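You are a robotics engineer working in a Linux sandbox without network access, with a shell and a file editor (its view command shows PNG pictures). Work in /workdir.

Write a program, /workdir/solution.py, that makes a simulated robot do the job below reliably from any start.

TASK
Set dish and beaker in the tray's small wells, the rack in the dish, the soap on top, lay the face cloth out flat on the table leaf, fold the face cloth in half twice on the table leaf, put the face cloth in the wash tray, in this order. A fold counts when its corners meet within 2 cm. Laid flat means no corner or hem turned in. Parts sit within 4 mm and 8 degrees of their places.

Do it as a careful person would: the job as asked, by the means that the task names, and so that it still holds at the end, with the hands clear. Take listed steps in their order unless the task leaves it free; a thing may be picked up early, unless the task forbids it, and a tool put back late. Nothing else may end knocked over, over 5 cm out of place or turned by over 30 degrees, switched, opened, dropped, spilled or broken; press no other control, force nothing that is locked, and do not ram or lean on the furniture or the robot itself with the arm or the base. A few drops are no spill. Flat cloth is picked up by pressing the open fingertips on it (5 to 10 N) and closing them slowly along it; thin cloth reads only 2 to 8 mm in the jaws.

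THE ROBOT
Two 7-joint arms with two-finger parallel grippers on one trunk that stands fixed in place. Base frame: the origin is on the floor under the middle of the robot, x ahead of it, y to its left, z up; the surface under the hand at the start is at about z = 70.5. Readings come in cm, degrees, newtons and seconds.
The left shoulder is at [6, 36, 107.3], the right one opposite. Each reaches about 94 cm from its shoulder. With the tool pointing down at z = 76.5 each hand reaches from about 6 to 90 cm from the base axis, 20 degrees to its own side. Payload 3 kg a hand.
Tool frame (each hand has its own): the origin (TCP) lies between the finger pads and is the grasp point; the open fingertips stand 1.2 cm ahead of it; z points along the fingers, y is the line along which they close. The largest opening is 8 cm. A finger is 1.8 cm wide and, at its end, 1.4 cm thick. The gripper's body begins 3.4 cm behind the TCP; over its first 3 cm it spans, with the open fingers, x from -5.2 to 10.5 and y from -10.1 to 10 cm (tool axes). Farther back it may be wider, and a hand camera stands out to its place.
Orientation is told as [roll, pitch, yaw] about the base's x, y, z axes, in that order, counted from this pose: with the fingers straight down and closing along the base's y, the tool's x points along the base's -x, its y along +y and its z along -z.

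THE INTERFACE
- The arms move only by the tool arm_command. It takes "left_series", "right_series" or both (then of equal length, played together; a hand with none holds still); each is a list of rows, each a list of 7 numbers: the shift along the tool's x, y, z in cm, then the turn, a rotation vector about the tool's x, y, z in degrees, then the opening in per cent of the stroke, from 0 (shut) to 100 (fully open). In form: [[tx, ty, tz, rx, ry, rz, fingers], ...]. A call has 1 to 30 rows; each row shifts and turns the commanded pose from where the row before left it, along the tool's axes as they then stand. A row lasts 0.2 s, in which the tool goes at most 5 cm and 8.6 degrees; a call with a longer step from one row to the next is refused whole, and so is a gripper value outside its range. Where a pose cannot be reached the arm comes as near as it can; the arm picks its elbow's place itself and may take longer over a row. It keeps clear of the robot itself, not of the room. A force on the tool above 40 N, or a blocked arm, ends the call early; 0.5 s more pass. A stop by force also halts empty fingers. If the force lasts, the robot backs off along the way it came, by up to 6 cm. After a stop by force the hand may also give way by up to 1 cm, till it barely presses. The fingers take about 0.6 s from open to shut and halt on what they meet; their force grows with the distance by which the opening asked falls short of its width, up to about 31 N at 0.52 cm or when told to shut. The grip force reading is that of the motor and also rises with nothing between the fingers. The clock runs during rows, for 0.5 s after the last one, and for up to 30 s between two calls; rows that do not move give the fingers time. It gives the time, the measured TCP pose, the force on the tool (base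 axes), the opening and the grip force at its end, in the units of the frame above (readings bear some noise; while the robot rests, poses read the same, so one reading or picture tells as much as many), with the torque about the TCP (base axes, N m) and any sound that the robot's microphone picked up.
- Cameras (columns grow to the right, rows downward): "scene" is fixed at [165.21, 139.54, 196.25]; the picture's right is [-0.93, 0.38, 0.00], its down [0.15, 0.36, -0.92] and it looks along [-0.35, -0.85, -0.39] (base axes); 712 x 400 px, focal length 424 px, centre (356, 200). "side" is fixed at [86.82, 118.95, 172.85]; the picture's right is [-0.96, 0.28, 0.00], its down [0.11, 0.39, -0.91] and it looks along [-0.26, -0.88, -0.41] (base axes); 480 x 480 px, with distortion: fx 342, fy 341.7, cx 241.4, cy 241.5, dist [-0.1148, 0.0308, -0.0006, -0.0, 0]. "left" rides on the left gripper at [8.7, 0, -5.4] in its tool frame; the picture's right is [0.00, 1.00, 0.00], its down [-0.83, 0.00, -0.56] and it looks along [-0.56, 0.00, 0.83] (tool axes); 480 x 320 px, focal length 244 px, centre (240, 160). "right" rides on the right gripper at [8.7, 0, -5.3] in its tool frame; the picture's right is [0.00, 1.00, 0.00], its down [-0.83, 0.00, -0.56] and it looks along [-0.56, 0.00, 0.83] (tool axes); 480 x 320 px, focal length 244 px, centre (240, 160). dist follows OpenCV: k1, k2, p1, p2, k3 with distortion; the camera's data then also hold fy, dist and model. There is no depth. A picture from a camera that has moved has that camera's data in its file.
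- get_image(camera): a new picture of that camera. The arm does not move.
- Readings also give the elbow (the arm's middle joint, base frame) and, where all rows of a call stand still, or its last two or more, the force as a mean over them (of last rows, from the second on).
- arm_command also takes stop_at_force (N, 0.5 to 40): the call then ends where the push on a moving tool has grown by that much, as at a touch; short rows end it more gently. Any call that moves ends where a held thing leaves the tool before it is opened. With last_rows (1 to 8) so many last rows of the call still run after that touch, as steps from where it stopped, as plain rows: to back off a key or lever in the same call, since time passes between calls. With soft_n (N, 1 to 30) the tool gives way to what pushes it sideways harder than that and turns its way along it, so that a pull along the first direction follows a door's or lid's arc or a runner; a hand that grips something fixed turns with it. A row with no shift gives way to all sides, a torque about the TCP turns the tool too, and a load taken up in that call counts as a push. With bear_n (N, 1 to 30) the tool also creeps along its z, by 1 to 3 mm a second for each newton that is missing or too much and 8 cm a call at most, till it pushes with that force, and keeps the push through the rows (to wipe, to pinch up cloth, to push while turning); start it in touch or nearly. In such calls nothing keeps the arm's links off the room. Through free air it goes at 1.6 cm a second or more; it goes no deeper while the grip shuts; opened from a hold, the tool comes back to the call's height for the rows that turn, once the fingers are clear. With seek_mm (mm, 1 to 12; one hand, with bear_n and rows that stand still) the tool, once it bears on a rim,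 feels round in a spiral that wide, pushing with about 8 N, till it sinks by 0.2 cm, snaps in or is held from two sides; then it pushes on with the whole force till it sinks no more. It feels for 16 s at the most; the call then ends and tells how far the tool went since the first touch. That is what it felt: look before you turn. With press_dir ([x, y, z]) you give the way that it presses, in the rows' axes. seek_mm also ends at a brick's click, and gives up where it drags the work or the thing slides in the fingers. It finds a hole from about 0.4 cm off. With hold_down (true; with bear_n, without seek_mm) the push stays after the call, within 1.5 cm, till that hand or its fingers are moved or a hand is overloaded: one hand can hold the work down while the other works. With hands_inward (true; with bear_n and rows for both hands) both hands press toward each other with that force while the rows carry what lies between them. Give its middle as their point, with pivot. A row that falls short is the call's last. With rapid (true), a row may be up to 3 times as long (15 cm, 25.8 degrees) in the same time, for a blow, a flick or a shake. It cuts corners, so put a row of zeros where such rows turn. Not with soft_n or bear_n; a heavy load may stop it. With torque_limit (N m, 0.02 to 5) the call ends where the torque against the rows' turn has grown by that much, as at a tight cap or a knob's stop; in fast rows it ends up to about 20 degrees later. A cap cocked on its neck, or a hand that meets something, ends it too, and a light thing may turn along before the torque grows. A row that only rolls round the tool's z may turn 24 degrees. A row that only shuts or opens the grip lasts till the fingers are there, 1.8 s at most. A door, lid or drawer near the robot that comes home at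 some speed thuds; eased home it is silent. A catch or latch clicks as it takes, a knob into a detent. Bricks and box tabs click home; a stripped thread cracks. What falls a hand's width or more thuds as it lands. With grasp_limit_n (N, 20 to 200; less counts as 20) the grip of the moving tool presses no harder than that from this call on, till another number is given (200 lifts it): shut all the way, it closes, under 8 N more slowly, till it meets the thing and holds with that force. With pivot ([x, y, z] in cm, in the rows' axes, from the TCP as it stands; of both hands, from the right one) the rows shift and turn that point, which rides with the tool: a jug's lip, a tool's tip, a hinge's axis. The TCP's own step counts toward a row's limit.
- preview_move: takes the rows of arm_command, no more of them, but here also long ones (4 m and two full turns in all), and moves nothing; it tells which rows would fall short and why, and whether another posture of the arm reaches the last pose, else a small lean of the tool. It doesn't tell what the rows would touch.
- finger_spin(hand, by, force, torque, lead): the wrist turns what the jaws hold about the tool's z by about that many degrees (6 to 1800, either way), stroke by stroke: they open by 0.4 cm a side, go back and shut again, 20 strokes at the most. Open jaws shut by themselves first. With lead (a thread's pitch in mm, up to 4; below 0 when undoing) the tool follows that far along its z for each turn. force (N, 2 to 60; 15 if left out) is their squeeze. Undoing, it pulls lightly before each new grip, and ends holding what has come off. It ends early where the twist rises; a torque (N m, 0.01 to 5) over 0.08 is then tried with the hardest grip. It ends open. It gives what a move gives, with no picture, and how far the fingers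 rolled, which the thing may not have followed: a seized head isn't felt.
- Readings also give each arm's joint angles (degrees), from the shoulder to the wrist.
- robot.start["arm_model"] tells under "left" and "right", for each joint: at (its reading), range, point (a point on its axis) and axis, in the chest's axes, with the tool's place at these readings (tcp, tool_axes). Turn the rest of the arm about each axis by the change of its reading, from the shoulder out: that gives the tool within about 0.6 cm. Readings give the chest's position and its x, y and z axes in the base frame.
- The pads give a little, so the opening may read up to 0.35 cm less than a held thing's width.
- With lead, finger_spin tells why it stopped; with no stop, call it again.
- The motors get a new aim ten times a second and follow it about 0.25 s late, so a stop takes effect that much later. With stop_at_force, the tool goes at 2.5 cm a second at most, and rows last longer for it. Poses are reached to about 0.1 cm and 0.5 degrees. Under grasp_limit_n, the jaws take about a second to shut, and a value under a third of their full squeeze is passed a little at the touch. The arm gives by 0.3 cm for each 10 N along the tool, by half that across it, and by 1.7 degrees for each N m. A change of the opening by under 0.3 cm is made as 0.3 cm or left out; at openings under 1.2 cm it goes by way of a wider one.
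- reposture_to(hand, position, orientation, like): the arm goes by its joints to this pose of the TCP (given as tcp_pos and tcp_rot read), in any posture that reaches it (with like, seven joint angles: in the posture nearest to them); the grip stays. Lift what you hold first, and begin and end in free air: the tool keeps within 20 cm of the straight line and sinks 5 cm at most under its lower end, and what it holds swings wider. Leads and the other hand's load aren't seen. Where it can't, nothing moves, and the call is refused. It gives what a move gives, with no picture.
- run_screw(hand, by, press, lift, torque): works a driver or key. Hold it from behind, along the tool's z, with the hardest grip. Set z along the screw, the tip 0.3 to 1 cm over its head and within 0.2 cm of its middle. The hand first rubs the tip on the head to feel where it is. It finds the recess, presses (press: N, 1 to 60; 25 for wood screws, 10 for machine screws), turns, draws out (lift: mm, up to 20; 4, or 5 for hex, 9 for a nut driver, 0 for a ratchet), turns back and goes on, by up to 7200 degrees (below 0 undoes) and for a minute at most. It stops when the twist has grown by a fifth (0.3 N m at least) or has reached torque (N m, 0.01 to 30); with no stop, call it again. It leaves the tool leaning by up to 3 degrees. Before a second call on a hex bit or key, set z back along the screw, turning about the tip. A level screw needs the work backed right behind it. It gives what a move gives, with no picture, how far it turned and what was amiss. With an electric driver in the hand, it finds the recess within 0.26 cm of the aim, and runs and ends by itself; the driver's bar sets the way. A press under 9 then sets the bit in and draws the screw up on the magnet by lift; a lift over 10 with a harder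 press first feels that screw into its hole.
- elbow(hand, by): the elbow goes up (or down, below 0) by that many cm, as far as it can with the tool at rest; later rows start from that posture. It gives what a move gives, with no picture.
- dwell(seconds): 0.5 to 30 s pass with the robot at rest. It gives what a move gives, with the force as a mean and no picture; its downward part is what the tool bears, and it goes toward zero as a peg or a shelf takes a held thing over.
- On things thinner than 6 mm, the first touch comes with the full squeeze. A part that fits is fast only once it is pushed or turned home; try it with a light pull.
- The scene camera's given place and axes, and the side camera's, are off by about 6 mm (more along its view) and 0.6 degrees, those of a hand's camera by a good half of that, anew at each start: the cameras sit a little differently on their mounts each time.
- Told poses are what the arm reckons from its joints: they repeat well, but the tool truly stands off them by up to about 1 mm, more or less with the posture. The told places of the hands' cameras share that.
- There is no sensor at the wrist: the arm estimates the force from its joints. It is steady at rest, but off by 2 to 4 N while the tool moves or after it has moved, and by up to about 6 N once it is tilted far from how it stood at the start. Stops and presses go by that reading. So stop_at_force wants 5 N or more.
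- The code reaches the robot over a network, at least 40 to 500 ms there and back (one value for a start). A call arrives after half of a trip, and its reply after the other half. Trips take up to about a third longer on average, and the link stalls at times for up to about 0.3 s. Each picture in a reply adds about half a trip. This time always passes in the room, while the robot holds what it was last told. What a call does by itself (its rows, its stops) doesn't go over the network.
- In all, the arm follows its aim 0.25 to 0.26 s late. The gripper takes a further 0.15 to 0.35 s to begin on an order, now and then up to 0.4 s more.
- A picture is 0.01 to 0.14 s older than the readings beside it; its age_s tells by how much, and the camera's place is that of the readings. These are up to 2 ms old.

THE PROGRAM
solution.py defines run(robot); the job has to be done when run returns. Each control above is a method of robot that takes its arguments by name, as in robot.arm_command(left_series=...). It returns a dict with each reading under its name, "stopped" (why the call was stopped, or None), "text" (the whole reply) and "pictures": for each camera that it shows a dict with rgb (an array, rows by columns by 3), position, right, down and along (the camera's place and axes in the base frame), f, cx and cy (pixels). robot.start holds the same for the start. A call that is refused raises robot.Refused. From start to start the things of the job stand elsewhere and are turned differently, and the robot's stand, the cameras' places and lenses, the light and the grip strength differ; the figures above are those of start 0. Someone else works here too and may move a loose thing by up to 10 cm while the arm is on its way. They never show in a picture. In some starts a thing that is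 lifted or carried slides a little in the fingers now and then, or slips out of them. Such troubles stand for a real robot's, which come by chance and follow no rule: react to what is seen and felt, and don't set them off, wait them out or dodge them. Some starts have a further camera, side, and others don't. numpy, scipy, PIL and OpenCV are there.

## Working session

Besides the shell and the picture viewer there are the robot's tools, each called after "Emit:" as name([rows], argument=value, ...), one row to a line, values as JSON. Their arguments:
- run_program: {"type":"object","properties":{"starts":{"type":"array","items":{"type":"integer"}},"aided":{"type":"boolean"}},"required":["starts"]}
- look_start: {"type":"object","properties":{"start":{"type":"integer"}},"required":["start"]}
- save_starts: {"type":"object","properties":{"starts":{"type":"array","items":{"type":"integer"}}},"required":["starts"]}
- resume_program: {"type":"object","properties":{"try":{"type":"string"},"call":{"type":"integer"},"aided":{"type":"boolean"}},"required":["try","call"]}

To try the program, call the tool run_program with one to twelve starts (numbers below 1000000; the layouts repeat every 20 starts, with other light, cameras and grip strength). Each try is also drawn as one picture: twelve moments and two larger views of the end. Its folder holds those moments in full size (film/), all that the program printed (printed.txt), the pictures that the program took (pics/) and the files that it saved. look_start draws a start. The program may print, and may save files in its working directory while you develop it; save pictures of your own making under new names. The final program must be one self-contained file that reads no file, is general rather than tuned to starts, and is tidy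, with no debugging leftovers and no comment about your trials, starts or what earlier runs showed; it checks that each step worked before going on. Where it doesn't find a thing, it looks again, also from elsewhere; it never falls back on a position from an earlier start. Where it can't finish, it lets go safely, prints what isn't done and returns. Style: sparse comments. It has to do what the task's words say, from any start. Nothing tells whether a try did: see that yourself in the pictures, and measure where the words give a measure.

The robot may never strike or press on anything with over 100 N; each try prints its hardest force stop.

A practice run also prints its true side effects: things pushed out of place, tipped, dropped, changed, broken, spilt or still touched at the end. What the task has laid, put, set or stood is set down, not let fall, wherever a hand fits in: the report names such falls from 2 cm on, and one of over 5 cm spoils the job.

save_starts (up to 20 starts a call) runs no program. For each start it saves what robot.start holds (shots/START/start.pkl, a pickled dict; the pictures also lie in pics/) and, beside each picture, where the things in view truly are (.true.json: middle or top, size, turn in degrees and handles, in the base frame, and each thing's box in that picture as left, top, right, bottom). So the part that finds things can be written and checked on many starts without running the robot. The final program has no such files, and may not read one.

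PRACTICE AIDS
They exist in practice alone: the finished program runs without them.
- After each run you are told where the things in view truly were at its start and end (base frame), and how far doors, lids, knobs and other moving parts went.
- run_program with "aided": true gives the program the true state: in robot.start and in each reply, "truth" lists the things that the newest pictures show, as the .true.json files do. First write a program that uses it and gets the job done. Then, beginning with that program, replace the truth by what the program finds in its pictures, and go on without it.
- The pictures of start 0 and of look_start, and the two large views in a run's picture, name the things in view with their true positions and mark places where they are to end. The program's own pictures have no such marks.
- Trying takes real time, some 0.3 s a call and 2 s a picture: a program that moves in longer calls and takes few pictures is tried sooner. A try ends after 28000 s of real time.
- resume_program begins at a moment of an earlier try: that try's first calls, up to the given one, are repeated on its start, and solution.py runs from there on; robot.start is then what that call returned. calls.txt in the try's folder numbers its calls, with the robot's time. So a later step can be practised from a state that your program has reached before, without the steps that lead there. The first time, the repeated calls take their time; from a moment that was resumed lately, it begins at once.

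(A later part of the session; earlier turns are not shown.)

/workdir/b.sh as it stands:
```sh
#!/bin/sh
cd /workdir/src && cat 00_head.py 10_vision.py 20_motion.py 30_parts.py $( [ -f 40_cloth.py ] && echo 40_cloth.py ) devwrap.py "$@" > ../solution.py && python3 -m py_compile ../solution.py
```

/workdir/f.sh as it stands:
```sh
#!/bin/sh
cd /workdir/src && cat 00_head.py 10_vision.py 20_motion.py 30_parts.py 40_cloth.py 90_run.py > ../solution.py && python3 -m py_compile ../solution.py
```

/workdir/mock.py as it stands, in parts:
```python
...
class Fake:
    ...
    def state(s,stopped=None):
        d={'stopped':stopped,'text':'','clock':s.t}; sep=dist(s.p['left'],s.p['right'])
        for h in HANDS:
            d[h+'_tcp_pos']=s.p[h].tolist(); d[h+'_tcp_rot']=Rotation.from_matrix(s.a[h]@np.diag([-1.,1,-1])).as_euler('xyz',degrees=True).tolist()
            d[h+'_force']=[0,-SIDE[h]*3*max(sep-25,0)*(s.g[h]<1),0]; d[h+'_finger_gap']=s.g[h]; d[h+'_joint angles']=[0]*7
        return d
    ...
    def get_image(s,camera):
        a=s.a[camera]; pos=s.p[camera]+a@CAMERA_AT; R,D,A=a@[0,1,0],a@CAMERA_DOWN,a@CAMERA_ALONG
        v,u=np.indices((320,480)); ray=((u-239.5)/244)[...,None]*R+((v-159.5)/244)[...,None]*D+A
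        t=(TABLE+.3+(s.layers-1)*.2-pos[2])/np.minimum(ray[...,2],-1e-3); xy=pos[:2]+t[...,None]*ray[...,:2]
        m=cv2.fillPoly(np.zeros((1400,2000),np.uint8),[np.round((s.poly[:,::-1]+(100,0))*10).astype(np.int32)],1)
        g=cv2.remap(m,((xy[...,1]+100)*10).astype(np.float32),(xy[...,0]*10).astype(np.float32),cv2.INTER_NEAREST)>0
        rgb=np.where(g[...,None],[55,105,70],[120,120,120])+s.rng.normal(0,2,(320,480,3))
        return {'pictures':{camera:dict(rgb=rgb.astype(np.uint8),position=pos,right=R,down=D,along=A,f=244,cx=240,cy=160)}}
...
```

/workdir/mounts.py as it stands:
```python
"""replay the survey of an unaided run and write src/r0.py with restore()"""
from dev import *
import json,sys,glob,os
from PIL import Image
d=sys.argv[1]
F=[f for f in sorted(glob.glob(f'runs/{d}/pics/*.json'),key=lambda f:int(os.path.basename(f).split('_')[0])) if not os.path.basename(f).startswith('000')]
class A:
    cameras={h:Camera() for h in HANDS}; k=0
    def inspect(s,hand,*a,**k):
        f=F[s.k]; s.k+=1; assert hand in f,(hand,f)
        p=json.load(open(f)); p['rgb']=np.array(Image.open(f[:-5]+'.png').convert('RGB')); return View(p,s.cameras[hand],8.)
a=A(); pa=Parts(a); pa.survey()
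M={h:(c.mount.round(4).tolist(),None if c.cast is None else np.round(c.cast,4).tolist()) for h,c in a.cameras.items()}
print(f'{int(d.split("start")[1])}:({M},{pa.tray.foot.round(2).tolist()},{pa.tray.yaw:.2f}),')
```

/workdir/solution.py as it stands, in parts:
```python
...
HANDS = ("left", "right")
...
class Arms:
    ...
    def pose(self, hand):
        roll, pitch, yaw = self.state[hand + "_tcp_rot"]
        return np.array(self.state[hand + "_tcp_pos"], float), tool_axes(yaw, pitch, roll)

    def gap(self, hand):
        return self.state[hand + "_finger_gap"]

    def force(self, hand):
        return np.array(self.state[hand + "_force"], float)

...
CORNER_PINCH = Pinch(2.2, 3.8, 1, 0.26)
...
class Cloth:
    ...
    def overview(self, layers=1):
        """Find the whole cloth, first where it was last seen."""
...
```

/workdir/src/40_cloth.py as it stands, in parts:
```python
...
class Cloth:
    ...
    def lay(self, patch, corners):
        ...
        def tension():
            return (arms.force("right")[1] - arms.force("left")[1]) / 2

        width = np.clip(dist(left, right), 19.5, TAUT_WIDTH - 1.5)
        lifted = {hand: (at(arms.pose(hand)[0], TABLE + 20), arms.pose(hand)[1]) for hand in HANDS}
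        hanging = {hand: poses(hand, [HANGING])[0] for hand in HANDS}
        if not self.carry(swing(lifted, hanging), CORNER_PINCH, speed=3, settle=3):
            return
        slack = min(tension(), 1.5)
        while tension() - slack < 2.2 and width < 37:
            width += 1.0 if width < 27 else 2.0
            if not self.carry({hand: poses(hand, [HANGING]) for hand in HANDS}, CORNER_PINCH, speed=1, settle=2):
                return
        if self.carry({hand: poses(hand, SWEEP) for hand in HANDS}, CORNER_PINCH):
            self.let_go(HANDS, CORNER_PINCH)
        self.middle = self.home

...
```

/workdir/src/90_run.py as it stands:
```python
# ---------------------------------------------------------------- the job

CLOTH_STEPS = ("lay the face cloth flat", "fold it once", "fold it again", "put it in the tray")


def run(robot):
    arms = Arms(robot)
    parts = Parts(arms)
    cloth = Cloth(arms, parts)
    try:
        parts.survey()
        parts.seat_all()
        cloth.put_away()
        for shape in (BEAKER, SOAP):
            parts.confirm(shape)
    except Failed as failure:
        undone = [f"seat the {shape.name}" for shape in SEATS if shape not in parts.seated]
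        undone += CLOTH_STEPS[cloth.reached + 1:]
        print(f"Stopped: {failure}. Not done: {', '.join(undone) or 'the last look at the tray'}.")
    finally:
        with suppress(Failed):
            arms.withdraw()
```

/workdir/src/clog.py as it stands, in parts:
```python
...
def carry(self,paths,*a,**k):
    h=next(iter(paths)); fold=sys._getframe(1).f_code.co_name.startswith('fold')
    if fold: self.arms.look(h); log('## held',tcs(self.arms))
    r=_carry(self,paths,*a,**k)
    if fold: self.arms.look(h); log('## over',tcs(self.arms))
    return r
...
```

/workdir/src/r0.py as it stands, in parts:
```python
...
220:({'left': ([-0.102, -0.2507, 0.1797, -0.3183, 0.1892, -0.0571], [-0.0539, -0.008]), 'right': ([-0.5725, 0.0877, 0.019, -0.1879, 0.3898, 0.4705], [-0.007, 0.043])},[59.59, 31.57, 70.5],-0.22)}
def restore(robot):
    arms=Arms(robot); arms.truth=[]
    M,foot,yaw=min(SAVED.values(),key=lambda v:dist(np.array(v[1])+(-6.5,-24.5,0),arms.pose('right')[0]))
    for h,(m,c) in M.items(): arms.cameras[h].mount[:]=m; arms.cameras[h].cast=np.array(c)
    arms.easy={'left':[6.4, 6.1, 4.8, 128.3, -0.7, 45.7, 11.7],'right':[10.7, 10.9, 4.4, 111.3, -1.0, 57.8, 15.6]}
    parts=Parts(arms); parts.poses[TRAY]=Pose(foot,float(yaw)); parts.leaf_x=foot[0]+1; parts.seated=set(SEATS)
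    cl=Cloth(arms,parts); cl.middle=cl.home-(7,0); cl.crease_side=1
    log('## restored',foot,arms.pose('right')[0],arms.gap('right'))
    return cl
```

```bash
cd /workdir && python3 mounts.py 061_start316 > /tmp/m.txt; cat /tmp/m.txt; python3 - <<'E'
m=open('/tmp/m.txt').read().strip().split('\n')[-1]
s=open('/workdir/src/r0.py').read()
s='SAVED={'+m+'}\n'+s[s.index('def restore'):]
open('/workdir/src/r0.py','w').write(s)
E
cat > src/e27.py <<'E'
def run(robot):
    cl=restore(robot); arms=cl.arms
    arms.opening.update(left=0,right=0)
    def say(t): print(t,[(h,arms.pose(h)[0].round(1).tolist(),arms.gap(h),arms.force(h).tolist()) for h in HANDS],arms.state.get('stopped'))
    say('start')
    w=arms.pose('left')[0][1]-arms.pose('right')[0][1]
    ok=True
    for k in range(3):
        step=1.0 if w<26.7 else 2.0; w+=step
        p={h:[(arms.pose(h)[0]-(0,step*(h=='right'),0),arms.pose(h)[1])] for h in HANDS}
        mv=arms.move
        def move(*a,**kw):
            r=mv(*a,**kw); say('  moved %s'%r); robot.get_image(camera='scene'); return r
        arms.move=move
        ok=cl.carry(p,CORNER_PINCH,speed=1,settle=2)
        arms.move=mv
        if not ok: break
    cl.middle=cl.home
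    pa=cl.overview(); print(pa.area,pa.middle,cl.home)
E
./b.sh r0.py clog.py e27.py
```

```text
316:({'left': ([0.2452, 0.1661, -0.3762, -0.3648, -0.273, -0.1901], [-0.03150000050663948, 0.012799999676644802]), 'right': ([-0.553, 0.4326, 0.214, 0.167, 0.3796, -0.2779], [-0.010099999606609344, 0.0005000000237487257])},[49.5, 26.52, 70.5],0.34),
```

Emit:
resume_program(try="061_start316", call=370, aided=true)

```text
start 316: the program ran to its end; ended at 719 s after 12 calls; force stops 0; side effects: none; picture: runs/062_start316/film.png
truly, at the start (base frame, cm): soap dish middle [63.8, 8.6, 71.7], turned -84.0 degrees; soap rack middle [58.2, -10.7, 71.3], turned 25.0 degrees; bar of soap middle [55.5, 0.0, 71.6], turned -90.0 degrees; beaker middle [55.6, 10.5, 74.5], turned -99.0 degrees; face cloth middle [40.7, 2.2, 72.4], its own corners [[35.5, 14.7, 70.8], [32.6, 2.7, 71.0], [46.1, -7.8, 70.8], [38.6, 13.4, 73.6]], 37% lying open; table leaf top [50.5, -19.5, 70.5], turned -90.0 degrees; wash tray top [45.5, 26.5, 71.1], turned -90.0 degrees; cotton wipe middle [79.0, -23.3, 70.7], its own corners [[74.9, -28.3, 70.6], [81.4, -29.0, 70.8], [83.0, -18.3, 70.6], [76.5, -17.6, 70.7]], 100% lying open; wash tray middle [49.5, 26.5, 71.5], turned -90.0 degrees; cotton wipe middle [82.6, -35.3, 72.6], its own corners [[83.0, -39.6, 72.4], [86.3, -33.8, 72.4], [86.4, -33.5, 72.6], [83.2, -39.3, 72.7]], 57% lying open; cotton wipe middle [82.2, -35.1, 72.1], its own corners [[81.7, -30.9, 72.1], [78.5, -36.7, 72.0], [78.4, -36.9, 72.2], [81.6, -31.1, 72.4]], 57% lying open; cotton wipe middle [82.5, -35.4, 71.5], its own corners [[83.1, -39.6, 71.4], [86.2, -33.8, 71.3], [86.3, -33.6, 71.6], [83.2, -39.4, 71.6]], 57% lying open; cotton wipe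 middle [82.2, -35.2, 71.0], its own corners [[81.7, -31.0, 70.9], [78.5, -36.8, 70.8], [78.4, -37.0, 71.1], [81.6, -31.2, 71.1]], 57% lying open; small drawer middle [84.2, -36.2, 71.9], turned -119.0 degrees; cotton wipe middle [87.4, -38.1, 73.2], its own corners [[88.0, -42.3, 73.4], [91.1, -36.5, 73.0], [91.2, -36.2, 73.3], [88.1, -42.1, 73.6]], 58% lying open; cotton wipe middle [81.9, -44.8, 73.1], its own corners [[81.9, -49.1, 72.9], [85.7, -43.7, 72.9], [85.9, -43.5, 73.2], [82.1, -48.9, 73.2]], 57% lying open
truly, at the end (base frame, cm): soap dish middle [60.0, 30.5, 72.3], turned -90.0 degrees; soap rack middle [60.0, 30.5, 73.1], turned 90.0 degrees; bar of soap middle [60.0, 30.6, 75.0], turned -90.0 degrees; beaker middle [59.9, 20.8, 75.1], turned -100.0 degrees; face cloth middle [48.8, 1.1, 72.6], its own corners [[47.4, -4.3, 70.8], [59.1, 4.2, 71.2], [42.2, 2.1, 72.4], [49.2, 5.6, 74.9]], 23% lying open; table leaf top [50.5, -19.5, 70.5], turned -90.0 degrees; wash tray top [45.5, 26.5, 71.1], turned -90.0 degrees; cotton wipe middle [79.0, -23.3, 70.7], its own corners [[74.9, -28.3, 70.6], [81.4, -29.0, 70.8], [83.0, -18.3, 70.6], [76.5, -17.6, 70.7]], 100% lying open; wash tray middle [49.5, 26.5, 71.5], turned -90.0 degrees; cotton wipe middle [82.6, -35.3, 72.6], its own corners [[83.0, -39.6, 72.4], [86.3, -33.8, 72.4], [86.4, -33.5, 72.6], [83.2, -39.3, 72.7]], 57% lying open; cotton wipe middle [82.2, -35.1, 72.1], its own corners [[81.7, -30.9, 72.1], [78.5, -36.7, 72.0], [78.4, -36.9, 72.2], [81.6, -31.1, 72.4]], 57% lying open; small drawer middle [84.2, -36.2, 71.9], turned -119.0 degrees; cotton wipe middle [81.9, -44.8, 73.1], its own corners [[81.9, -49.1, 72.9], [85.7, -43.7, 72.9], [85.9, -43.5, 73.2], [82.1, -48.9, 73.2]], 57%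 lying open; cotton wipe middle [87.4, -38.1, 73.2], its own corners [[88.0, -42.3, 73.4], [91.1, -36.5, 73.0], [91.2, -36.2, 73.3], [88.1, -42.1, 73.6]], 58% lying open; cotton wipe middle [81.6, -44.6, 72.6], its own corners [[81.6, -40.4, 72.6], [77.7, -45.7, 72.4], [77.6, -46.0, 72.7], [81.5, -40.6, 72.9]], 58% lying open; cotton wipe middle [81.9, -44.9, 72.0], its own corners [[81.9, -49.1, 71.8], [85.8, -43.8, 71.8], [85.9, -43.6, 72.1], [82.0, -48.9, 72.1]], 57% lying open
start [('left', [70.5, 4.4, 102.4], 0.36, [1.5, -1.1, 0.7]), ('right', [70.4, -22.5, 102.6], 0.31, [1.8, 4.0, -1.6])] None
  moved False [('left', [70.5, 4.5, 102.4], 0.36, [1.2, 1.5, -1.4]), ('right', [70.4, -24.5, 102.5], 0.0, [2.4, -0.1, 0.1])] stopped in row 5 (right hand): the held thing left the tool; the commanded pose is now the measured one
  moved True [('left', [46.5, 4.5, 102.5], 0.36, [1.9, -1.0, -0.5]), ('right', [46.4, -24.5, 102.5], 0.0, [-0.4, 0.5, -0.1])] None
  moved True [('left', [46.6, 3.5, 75.1], 0.36, [2.0, -0.7, 2.2]), ('right', [46.4, -24.5, 102.5], 0.0, [-0.4, 0.7, 0.8])] None
  moved True [('left', [46.5, 3.5, 82.0], 2.96, [-0.6, 1.5, -0.6]), ('right', [46.4, -24.5, 109.5], 3.0, [0.8, -0.3, 0.4])] None
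199.6875 [48.84133521  1.05277183] [50.5  -8.48]
```

```bash
cd /workdir; grep -n -B4 -A1 "passed its limit" runs/04[5-9]*/log.txt runs/05*/log.txt | cut -c1-290 | head -70
```

```text
runs/045_start41/log.txt-146-look 34 right take_corners-close_up 
runs/045_start41/log.txt-147-  t200 pinch-move 4  ('l', [61.8, 11.71, 75.07], [0.2, 0.0, -134.0], [-0.9, 0.6, 2.3], 3.81) ('r', [59.1, -13.12, 75.21], [0.0, 0.0, 105.4], [-0.2, 0.4, 0.9], 3.81) 
runs/045_start41/log.txt-148-  t202 pinch-move 6 {'stop_at_force': 12} ('l', [61.95, 11.54, 72.71], [0.2, 0.0, -134.0], [0.6, 0.6, 1.2], 3.81) ('r', [59.22, -13.09, 72.58], [0.0, 0.0, 104.9], [1.4, -0.4, -1.2], 3.81) 
runs/045_start41/log.txt-149-  t203 pinch-grip 5 {'bear_n': 7} ('l', [61.95, 11.56, 72.13], [0.2, 0.0, -134.0], [0.2, 0.8, 3.4], 3.81) ('r', [59.26, -13.08, 71.7], [0.0, 0.0, 104.9], [1.2, 1.0, 6.5], 3.78) 
runs/045_start41/log.txt:150:  t204 let_go-grip 1  ('l', [61.95, 11.56, 72.16], [0.2, 0.0, -134.0], [0.2, 0.8, 2.5], 2.82) ('r', [59.31, -13.09, 71.71], [0.0, 0.0, 104.9], [0.0, 0.3, -0.3], 2.98) stopped in row 1 (right hand): the force on the tool passed its limit at 40 N (the reading
runs/045_start41/log.txt-151-  t206 shift-move 5  ('l', [61.96, 11.58, 79.03], [0.1, 0.0, -134.0], [-0.2, 0.9, 0.2], 3.1) ('r', [59.28, -13.09, 78.72], [0.0, 0.0, 104.9], [1.2, 0.2, -0.2], 2.98) 
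--
runs/045_start50/log.txt-185-  t322 pinch-grip 5 {'bear_n': 7} ('l', [57.78, -21.85, 72.13], [0.3, 4.0, 131.1], [-1.4, 0.2, 4.9], 3.78) ('r', [32.35, -19.22, 72.13], [-0.3, -0.2, 45.4], [-0.3, 0.0, 5.3], 3.79) 
runs/045_start50/log.txt-186-  t324 pinch-grip 6 {'bear_n': 7} ('l', [56.65, -21.74, 72.09], [0.1, 4.4, 131.1], [1.2, 0.2, 7.3], 1.34) ('r', [33.57, -19.23, 72.12], [-0.1, 0.0, 45.6], [-1.2, 0.3, 7.3], 1.36) 
runs/045_start50/log.txt-187-  t330 pinch-grip 3 {'bear_n': 7} ('l', [56.63, -21.75, 72.11], [0.2, 4.2, 131.0], [-0.5, 1.1, 6.1], 0.42) ('r', [33.59, -19.27, 72.14], [-0.1, -0.3, 45.5], [1.0, 0.0, 7.1], 0.78) 
runs/045_start50/log.txt-188-## take_corners True {'left': ('(59.1,-23.3 a91 f0.0)', 0.42), 'right': ('(30.2,-21.0 a69 f1.0)', 0.78)}
runs/045_start50/log.txt:189:  t335 carry-move 25  ('l', [40.21, -7.27, 96.66], [-0.6, 0.0, -174.8], [-1.3, 0.6, 0.4], 0.35) ('r', [29.07, -18.8, 96.85], [-0.6, 2.1, 95.5], [0.4, 2.1, -0.5], 0.74) stopped in row 17 (right hand): the force on the tool passed its limit at 40 N (the readin
runs/045_start50/log.txt:190:  t337 carry-move 12  ('l', [42.14, -6.57, 82.45], [-1.4, -2.6, -167.1], [1.1, 1.3, -2.0], 0.35) ('r', [32.75, -18.77, 81.93], [-2.9, 1.7, 97.7], [1.7, -0.1, -1.4], 0.74) stopped in row 9 (left hand): the force on the tool passed its limit at 46 N (the readings
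runs/045_start50/log.txt-191-  t339 let_go-grip 1  ('l', [41.95, -6.73, 82.59], [-1.2, -2.6, -167.3], [0.3, 0.4, -1.2], 2.94) ('r', [32.58, -18.77, 82.06], [-1.9, 1.7, 97.4], [-0.9, 0.0, -0.4], 3.04) 
--
runs/046_start59/log.txt-310-look 63 left take_corners-close_up 
runs/046_start59/log.txt-311-look 64 right take_corners-close_up 
runs/046_start59/log.txt-312-  t453 pinch-move 4  ('l', [72.01, 2.82, 75.15], [0.1, 0.2, -125.9], [0.4, -1.1, 0.9], 3.26) ('r', [77.93, -19.63, 75.16], [0.0, -0.3, 150.1], [0.3, -1.5, 0.3], 3.34) 
runs/046_start59/log.txt-313-  t455 pinch-move 6 {'stop_at_force': 12} ('l', [72.0, 2.92, 72.7], [0.1, 0.2, -125.9], [-0.4, -0.6, 3.0], 3.26) ('r', [77.88, -19.72, 72.65], [-0.2, 0.1, 150.0], [0.4, -0.7, 1.3], 3.36) 
runs/046_start59/log.txt:314:  t458 pinch-grip 5 {'bear_n': 7} ('l', [72.03, 2.9, 72.39], [-0.2, 0.0, -125.9], [-0.3, -0.2, 4.0], 3.24) ('r', [77.85, -19.67, 71.73], [0.1, 0.0, 149.9], [0.1, 0.0, -0.7], 2.64) stopped in row 4 (right hand): the force on the tool passed its limit at 40 N (th
runs/046_start59/log.txt-315-  t459 shift-move 5  ('l', [72.09, 2.91, 79.35], [-0.3, 0.0, -125.9], [-0.5, -1.1, -0.4], 3.26) ('r', [77.87, -19.63, 78.7], [0.2, -0.1, 149.9], [-0.5, -0.2, -1.2], 3.19) 
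--
runs/046_start60/log.txt-54-  t110 travel-move 11  ('l', [55.73, 31.36, 90.72], [-0.3, 12.9, -69.7], [0.5, 0.4, 0.2], 8.0) 
runs/046_start60/log.txt-55-look 15 left find-inspect 
runs/046_start60/log.txt-56-  t117 travel-move 24  ('l', [55.64, 31.62, 80.52], [0.0, -0.3, 90.3], [0.8, 0.1, -0.4], 8.0) 
runs/046_start60/log.txt-57-look 16 left seat-pick 
runs/046_start60/log.txt:58:  t120 pick-move 4  ('l', [56.55, 31.43, 79.95], [1.4, 0.6, 90.2], [1.9, 0.7, 3.9], 6.97) stopped in row 4 (left hand): the force on the tool passed its limit at 57 N (the readings
runs/046_start60/log.txt-59-  t124 travel-move 15  ('l', [62.93, 31.59, 89.24], [0.3, 33.6, 0.4], [1.5, 0.9, -2.5], 7.98) 
--
runs/046_start60/log.txt-61-  t128 travel-move 11  ('l', [55.76, 31.34, 90.6], [-0.1, 13.1, -70.4], [0.7, 1.3, -1.6], 7.98) 
runs/046_start60/log.txt-62-look 18 left find-inspect 
runs/046_start60/log.txt-63-  t135 travel-move 24  ('l', [55.82, 31.69, 80.58], [-0.3, 0.0, 90.3], [2.2, -0.6, 0.6], 7.98) 
runs/046_start60/log.txt-64-look 19 left seat-pick 
runs/046_start60/log.txt:65:  t137 pick-move 4  ('l', [56.52, 31.73, 80.01], [2.0, 0.0, 89.5], [-1.6, 0.1, -3.3], 6.97) stopped in row 4 (left hand): the force on the tool passed its limit at 58 N (the readings
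runs/046_start60/log.txt-66-  t141 travel-move 15  ('l', [63.03, 31.66, 89.44], [-0.6, 32.1, -0.3], [0.9, -0.5, -2.3], 7.96) 
--
runs/046_start60/log.txt-68-  t145 travel-move 11  ('l', [55.86, 31.33, 90.65], [-0.1, 13.3, -69.9], [0.9, 1.7, -2.0], 7.96) 
runs/046_start60/log.txt-69-look 21 left find-inspect 
runs/046_start60/log.txt-70-  t153 travel-move 24  ('l', [55.78, 31.57, 80.56], [0.0, 0.0, 89.7], [1.1, -0.2, 1.2], 7.94) 
runs/046_start60/log.txt-71-look 22 left seat-pick 
runs/046_start60/log.txt:72:  t155 pick-move 4  ('l', [56.74, 31.62, 80.24], [1.0, 0.4, 89.5], [2.3, 1.0, 3.7], 6.99) stopped in row 4 (left hand): the force on the tool passed its limit at 47 N (the readings
runs/046_start60/log.txt-73-  t159 travel-move 15  ('l', [63.08, 31.69, 89.19], [0.1, 33.5, 0.1], [1.9, 0.1, -1.7], 8.0) 
--
runs/046_start60/log.txt-75-  t164 travel-move 11  ('l', [55.8, 31.28, 90.71], [0.0, 13.1, -70.3], [1.1, 0.2, -1.2], 8.0) 
runs/046_start60/log.txt-76-look 24 left find-inspect 
runs/046_start60/log.txt-77-  t171 travel-move 24  ('l', [55.85, 31.63, 80.56], [0.0, 0.0, 90.1], [2.5, 0.8, 2.7], 7.98) 
runs/046_start60/log.txt-78-look 25 left seat-pick 
runs/046_start60/log.txt:79:  t173 pick-move 4  ('l', [56.85, 31.63, 80.22], [1.1, -0.1, 90.0], [2.7, 1.5, 4.7], 6.95) stopped in row 4 (left hand): the force on the tool passed its limit at 59 N (the readings
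runs/046_start60/log.txt-80-  t177 travel-move 15  ('l', [63.07, 31.7, 89.08], [-0.3, 33.3, 0.1], [2.0, 1.0, -2.0], 7.98) 
--
runs/046_start60/log.txt-82-  t181 travel-move 11  ('l', [55.75, 31.34, 90.71], [-0.1, 13.2, -70.5], [0.4, 1.6, -2.4], 7.98) 
runs/046_start60/log.txt-83-look 27 left find-inspect 
runs/046_start60/log.txt-84-  t188 travel-move 23  ('l', [55.89, 31.59, 80.59], [-0.2, 0.0, 88.9], [2.1, 1.0, 3.4], 7.96) 
runs/046_start60/log.txt-85-look 28 left seat-pick 
runs/046_start60/log.txt:86:  t191 pick-move 4  ('l', [56.85, 31.66, 80.31], [0.7, 0.0, 89.2], [2.9, 1.8, 4.3], 6.93) stopped in row 4 (left hand): the force on the tool passed its limit at 54 N (the readings
runs/046_start60/log.txt-87-  t195 travel-move 15  ('l', [63.12, 31.63, 89.26], [-0.1, 33.8, -0.2], [1.9, 0.0, -1.6], 7.96) 
--
runs/046_start60/log.txt-89-  t199 travel-move 11  ('l', [55.98, 31.33, 90.64], [0.0, 13.0, -69.9], [0.9, 0.8, -1.6], 7.96) 
runs/046_start60/log.txt-90-look 30 left find-inspect 
runs/046_start60/log.txt-91-  t206 travel-move 23  ('l', [55.96, 31.6, 80.61], [-0.2, -0.2, 88.3], [1.0, 0.0, 0.4], 7.96) 
runs/046_start60/log.txt-92-look 31 left seat-pick 
runs/046_start60/log.txt:93:  t208 pick-move 4  ('l', [57.01, 31.51, 80.24], [1.0, -0.3, 88.3], [3.0, 0.8, 5.3], 7.03) stopped in row 4 (left hand): the force on the tool passed its limit at 56 N (the readings
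runs/046_start60/log.txt-94-  t213 travel-move 15  ('l', [63.13, 31.75, 89.03], [-0.5, 33.3, -0.5], [1.7, 0.3, -1.7], 8.0) 
--
runs/046_start60/log.txt-96-  t217 travel-move 11  ('l', [55.99, 31.33, 90.65], [0.3, 13.3, -69.8], [0.8, 2.1, -2.2], 8.0) 
runs/046_start60/log.txt-97-look 33 left find-inspect 
runs/046_start60/log.txt-98-  t224 travel-move 23  ('l', [56.0, 31.58, 80.6], [-0.1, 0.4, 88.0], [2.3, 0.8, 2.1], 7.98) 
runs/046_start60/log.txt-99-look 34 left seat-pick 
runs/046_start60/log.txt:100:  t226 pick-move 4  ('l', [57.12, 31.49, 80.27], [0.8, -0.4, 88.0], [3.1, 2.6, 5.1], 6.97) stopped in row 4 (left hand): the force on the tool passed its limit at 54 N (the readings
runs/046_start60/log.txt-101-  t230 travel-move 15  ('l', [63.24, 31.57, 88.98], [-0.1, 33.5, 0.0], [1.1, 0.6, -2.2], 7.98) 
```

```bash
cd /workdir && grep -n -B3 -A1 "passed its limit" runs/052*/log.txt runs/059*/log.txt | cut -d/ -f2- | cut -c1-260 | head -14; sed -n 280,298p src/40_cloth.py
```

```text
052_start133/log.txt-139-  t198 pinch-move 4  ('l', [31.09, 2.18, 75.15], [-0.2, 0.0, -88.7], [-0.8, -2.7, 1.3], 3.81) 
052_start133/log.txt-140-  t200 pinch-move 6 {'stop_at_force': 12} ('l', [31.13, 2.24, 72.64], [-0.2, 0.0, -88.8], [-0.3, -0.3, -0.5], 3.81) 
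052_start133/log.txt-141-  t202 pinch-grip 5 {'bear_n': 7} ('l', [31.09, 2.14, 71.94], [0.2, -0.3, -88.7], [-0.6, 0.5, 8.8], 3.81) 
052_start133/log.txt:142:  t209 pinch-grip 6 {'bear_n': 7} ('l', [31.02, 2.09, 71.73], [0.0, 0.0, -88.8], [1.1, -0.8, -0.5], 2.24) stopped in row 3 (left hand): the force on the tool passed its limit at 40 N (the readings
052_start133/log.txt:143:  t210 pinch-grip 3 {'bear_n': 7} ('l', [31.01, 2.08, 71.73], [0.0, 0.0, -88.8], [0.2, -0.6, -0.4], 1.62) stopped in row 1 (left hand): the force on the tool passed its limit at 40 N (the readings
052_start133/log.txt-144-  t212 pinch-grip 3 {'bear_n': 7} ('l', [31.05, 2.05, 71.72], [0.0, 0.0, -88.8], [-1.0, 1.1, 8.1], 0.46) 
        self.arms.opening.update({hand: pinch.opening for hand in grips})
        goals = {hand: parked(hand) for hand in HANDS}
        goals.update({hand: (position + 8 * UP, axes) for hand, (position, axes) in grips.items()})
        return self.arms.reach(goals)

    def pinch(self, grips, pinch, inward):
        """Press the open fingertips on the cloth and close them along it; whether all hands hold it.

        The hands give way inward as they close, so that the rest of the cloth stays where it is.
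        """
        arms, rise = self.arms, (pinch.layers - 1) * LAYER + 0.6
        arms.move({hand: [(position + (rise + 2.5) * UP, axes)] for hand, (position, axes) in grips.items()}, speed=2)
        arms.move({hand: [(position + rise * UP, axes)] for hand, (position, axes) in grips.items()},
                  speed=0.5, ease=0, stop_at_force=12)
        for _ in range(4):
            arms.grip({hand: pinch.opening for hand in grips}, rows=5, bear_n=7)
            on_cloth = all(arms.pose(hand)[0][2] > TABLE + TIP + 0.09 for hand in grips)
            if not on_cloth or all(arms.force(hand)[2] > 3.5 for hand in grips):
                break
```

```bash
cd /workdir && python3 - <<'E'
p='src/40_cloth.py'
s=open(p).read()
old="            width += 1.0 if width < 27 else 2.0\n"
new="            width += 1.0 if width < 27 or tension() - slack > 0.8 else 2.0\n"
assert old in s
open(p,'w').write(s.replace(old,new))
E
./f.sh && diff solution.py src/sol_060.txt; awk 'length>120' solution.py | wc -l; timeout 250 python3 mock.py 2>&1 | tail -5; cp solution.py src/sol_063.txt
```

```text
1393c1393,1394
<         if self.arms.move(paths, speed=speed, settle=settle) and len(self.holding(paths)) == len(paths):
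---
>         arms = self.arms
>         if arms.move(paths, speed=speed, settle=settle) and all(arms.gap(hand) > 0.15 for hand in paths):
1395d1395
<         self.draw_in(paths)
1397,1400c1397,1401
<         for hand in self.holding(paths):
<             position, axes = self.arms.pose(hand)
<             spot = self.on_leaf(position[:2]) if position[2] > TABLE + 10 else position
<             goals[hand] = [(at(spot, min(position[2], TOUCH + 3)), axes)]
---
>         for hand in paths:
>             position, axes = arms.pose(hand)
>             if arms.gap(hand) > 0.15:
>                 spot = self.on_leaf(position[:2]) if position[2] > TABLE + 10 else position
>                 goals[hand] = [(at(spot, min(position[2], TOUCH + 3)), axes)]
1402c1403
<             self.arms.move(goals, speed=2.2)
---
>             arms.move(goals, speed=2.2)
1406,1417d1406
<     def holding(self, hands):
<         return [hand for hand in hands if self.arms.gap(hand) > 0.15]
< 
<     def draw_in(self, hands):
<         """Hanging cloth may reach below the leaf, so it is drawn in over the edge before it is set down."""
<         for _ in range(2):
<             held = [self.arms.pose(hand)[0] for hand in self.holding(hands)]
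<             if held and held[0][2] > TABLE + 10:
<                 offset = np.mean(held, axis=0)[0] - self.home[0]
<                 if abs(offset) > 6:
<                     self.arms.shift({hand: at((-1.2 * offset, 0), 0) for hand in hands}, speed=2.2)
< 
1524c1513
<             width += 1.0 if width < 27 or tension() - slack > 0.8 else 2.0
---
>             width += 1.0 if width < 27 else 2.0
0
45.5 16.5 shake_ pull lay fold_o fold_a stow [23.3 68.1] 231 []
45.5 36.5 shake_ pull lay fold_o fold_a stow [25.4 64. ] 227 []
45.5 36.5 shake_ pull lay fold_o fold_a stow [25.4 64. ] 228 []
65.5 31.5 shake_ pull lay fold_o fold_a stow [31.7 72.3] 230 [('travel', 'reach', 'left')]
65.5 31.5 shake_ pull lay fold_o fold_a stow [31.7 71.1] 225 [('travel', 'reach', 'left')]
```

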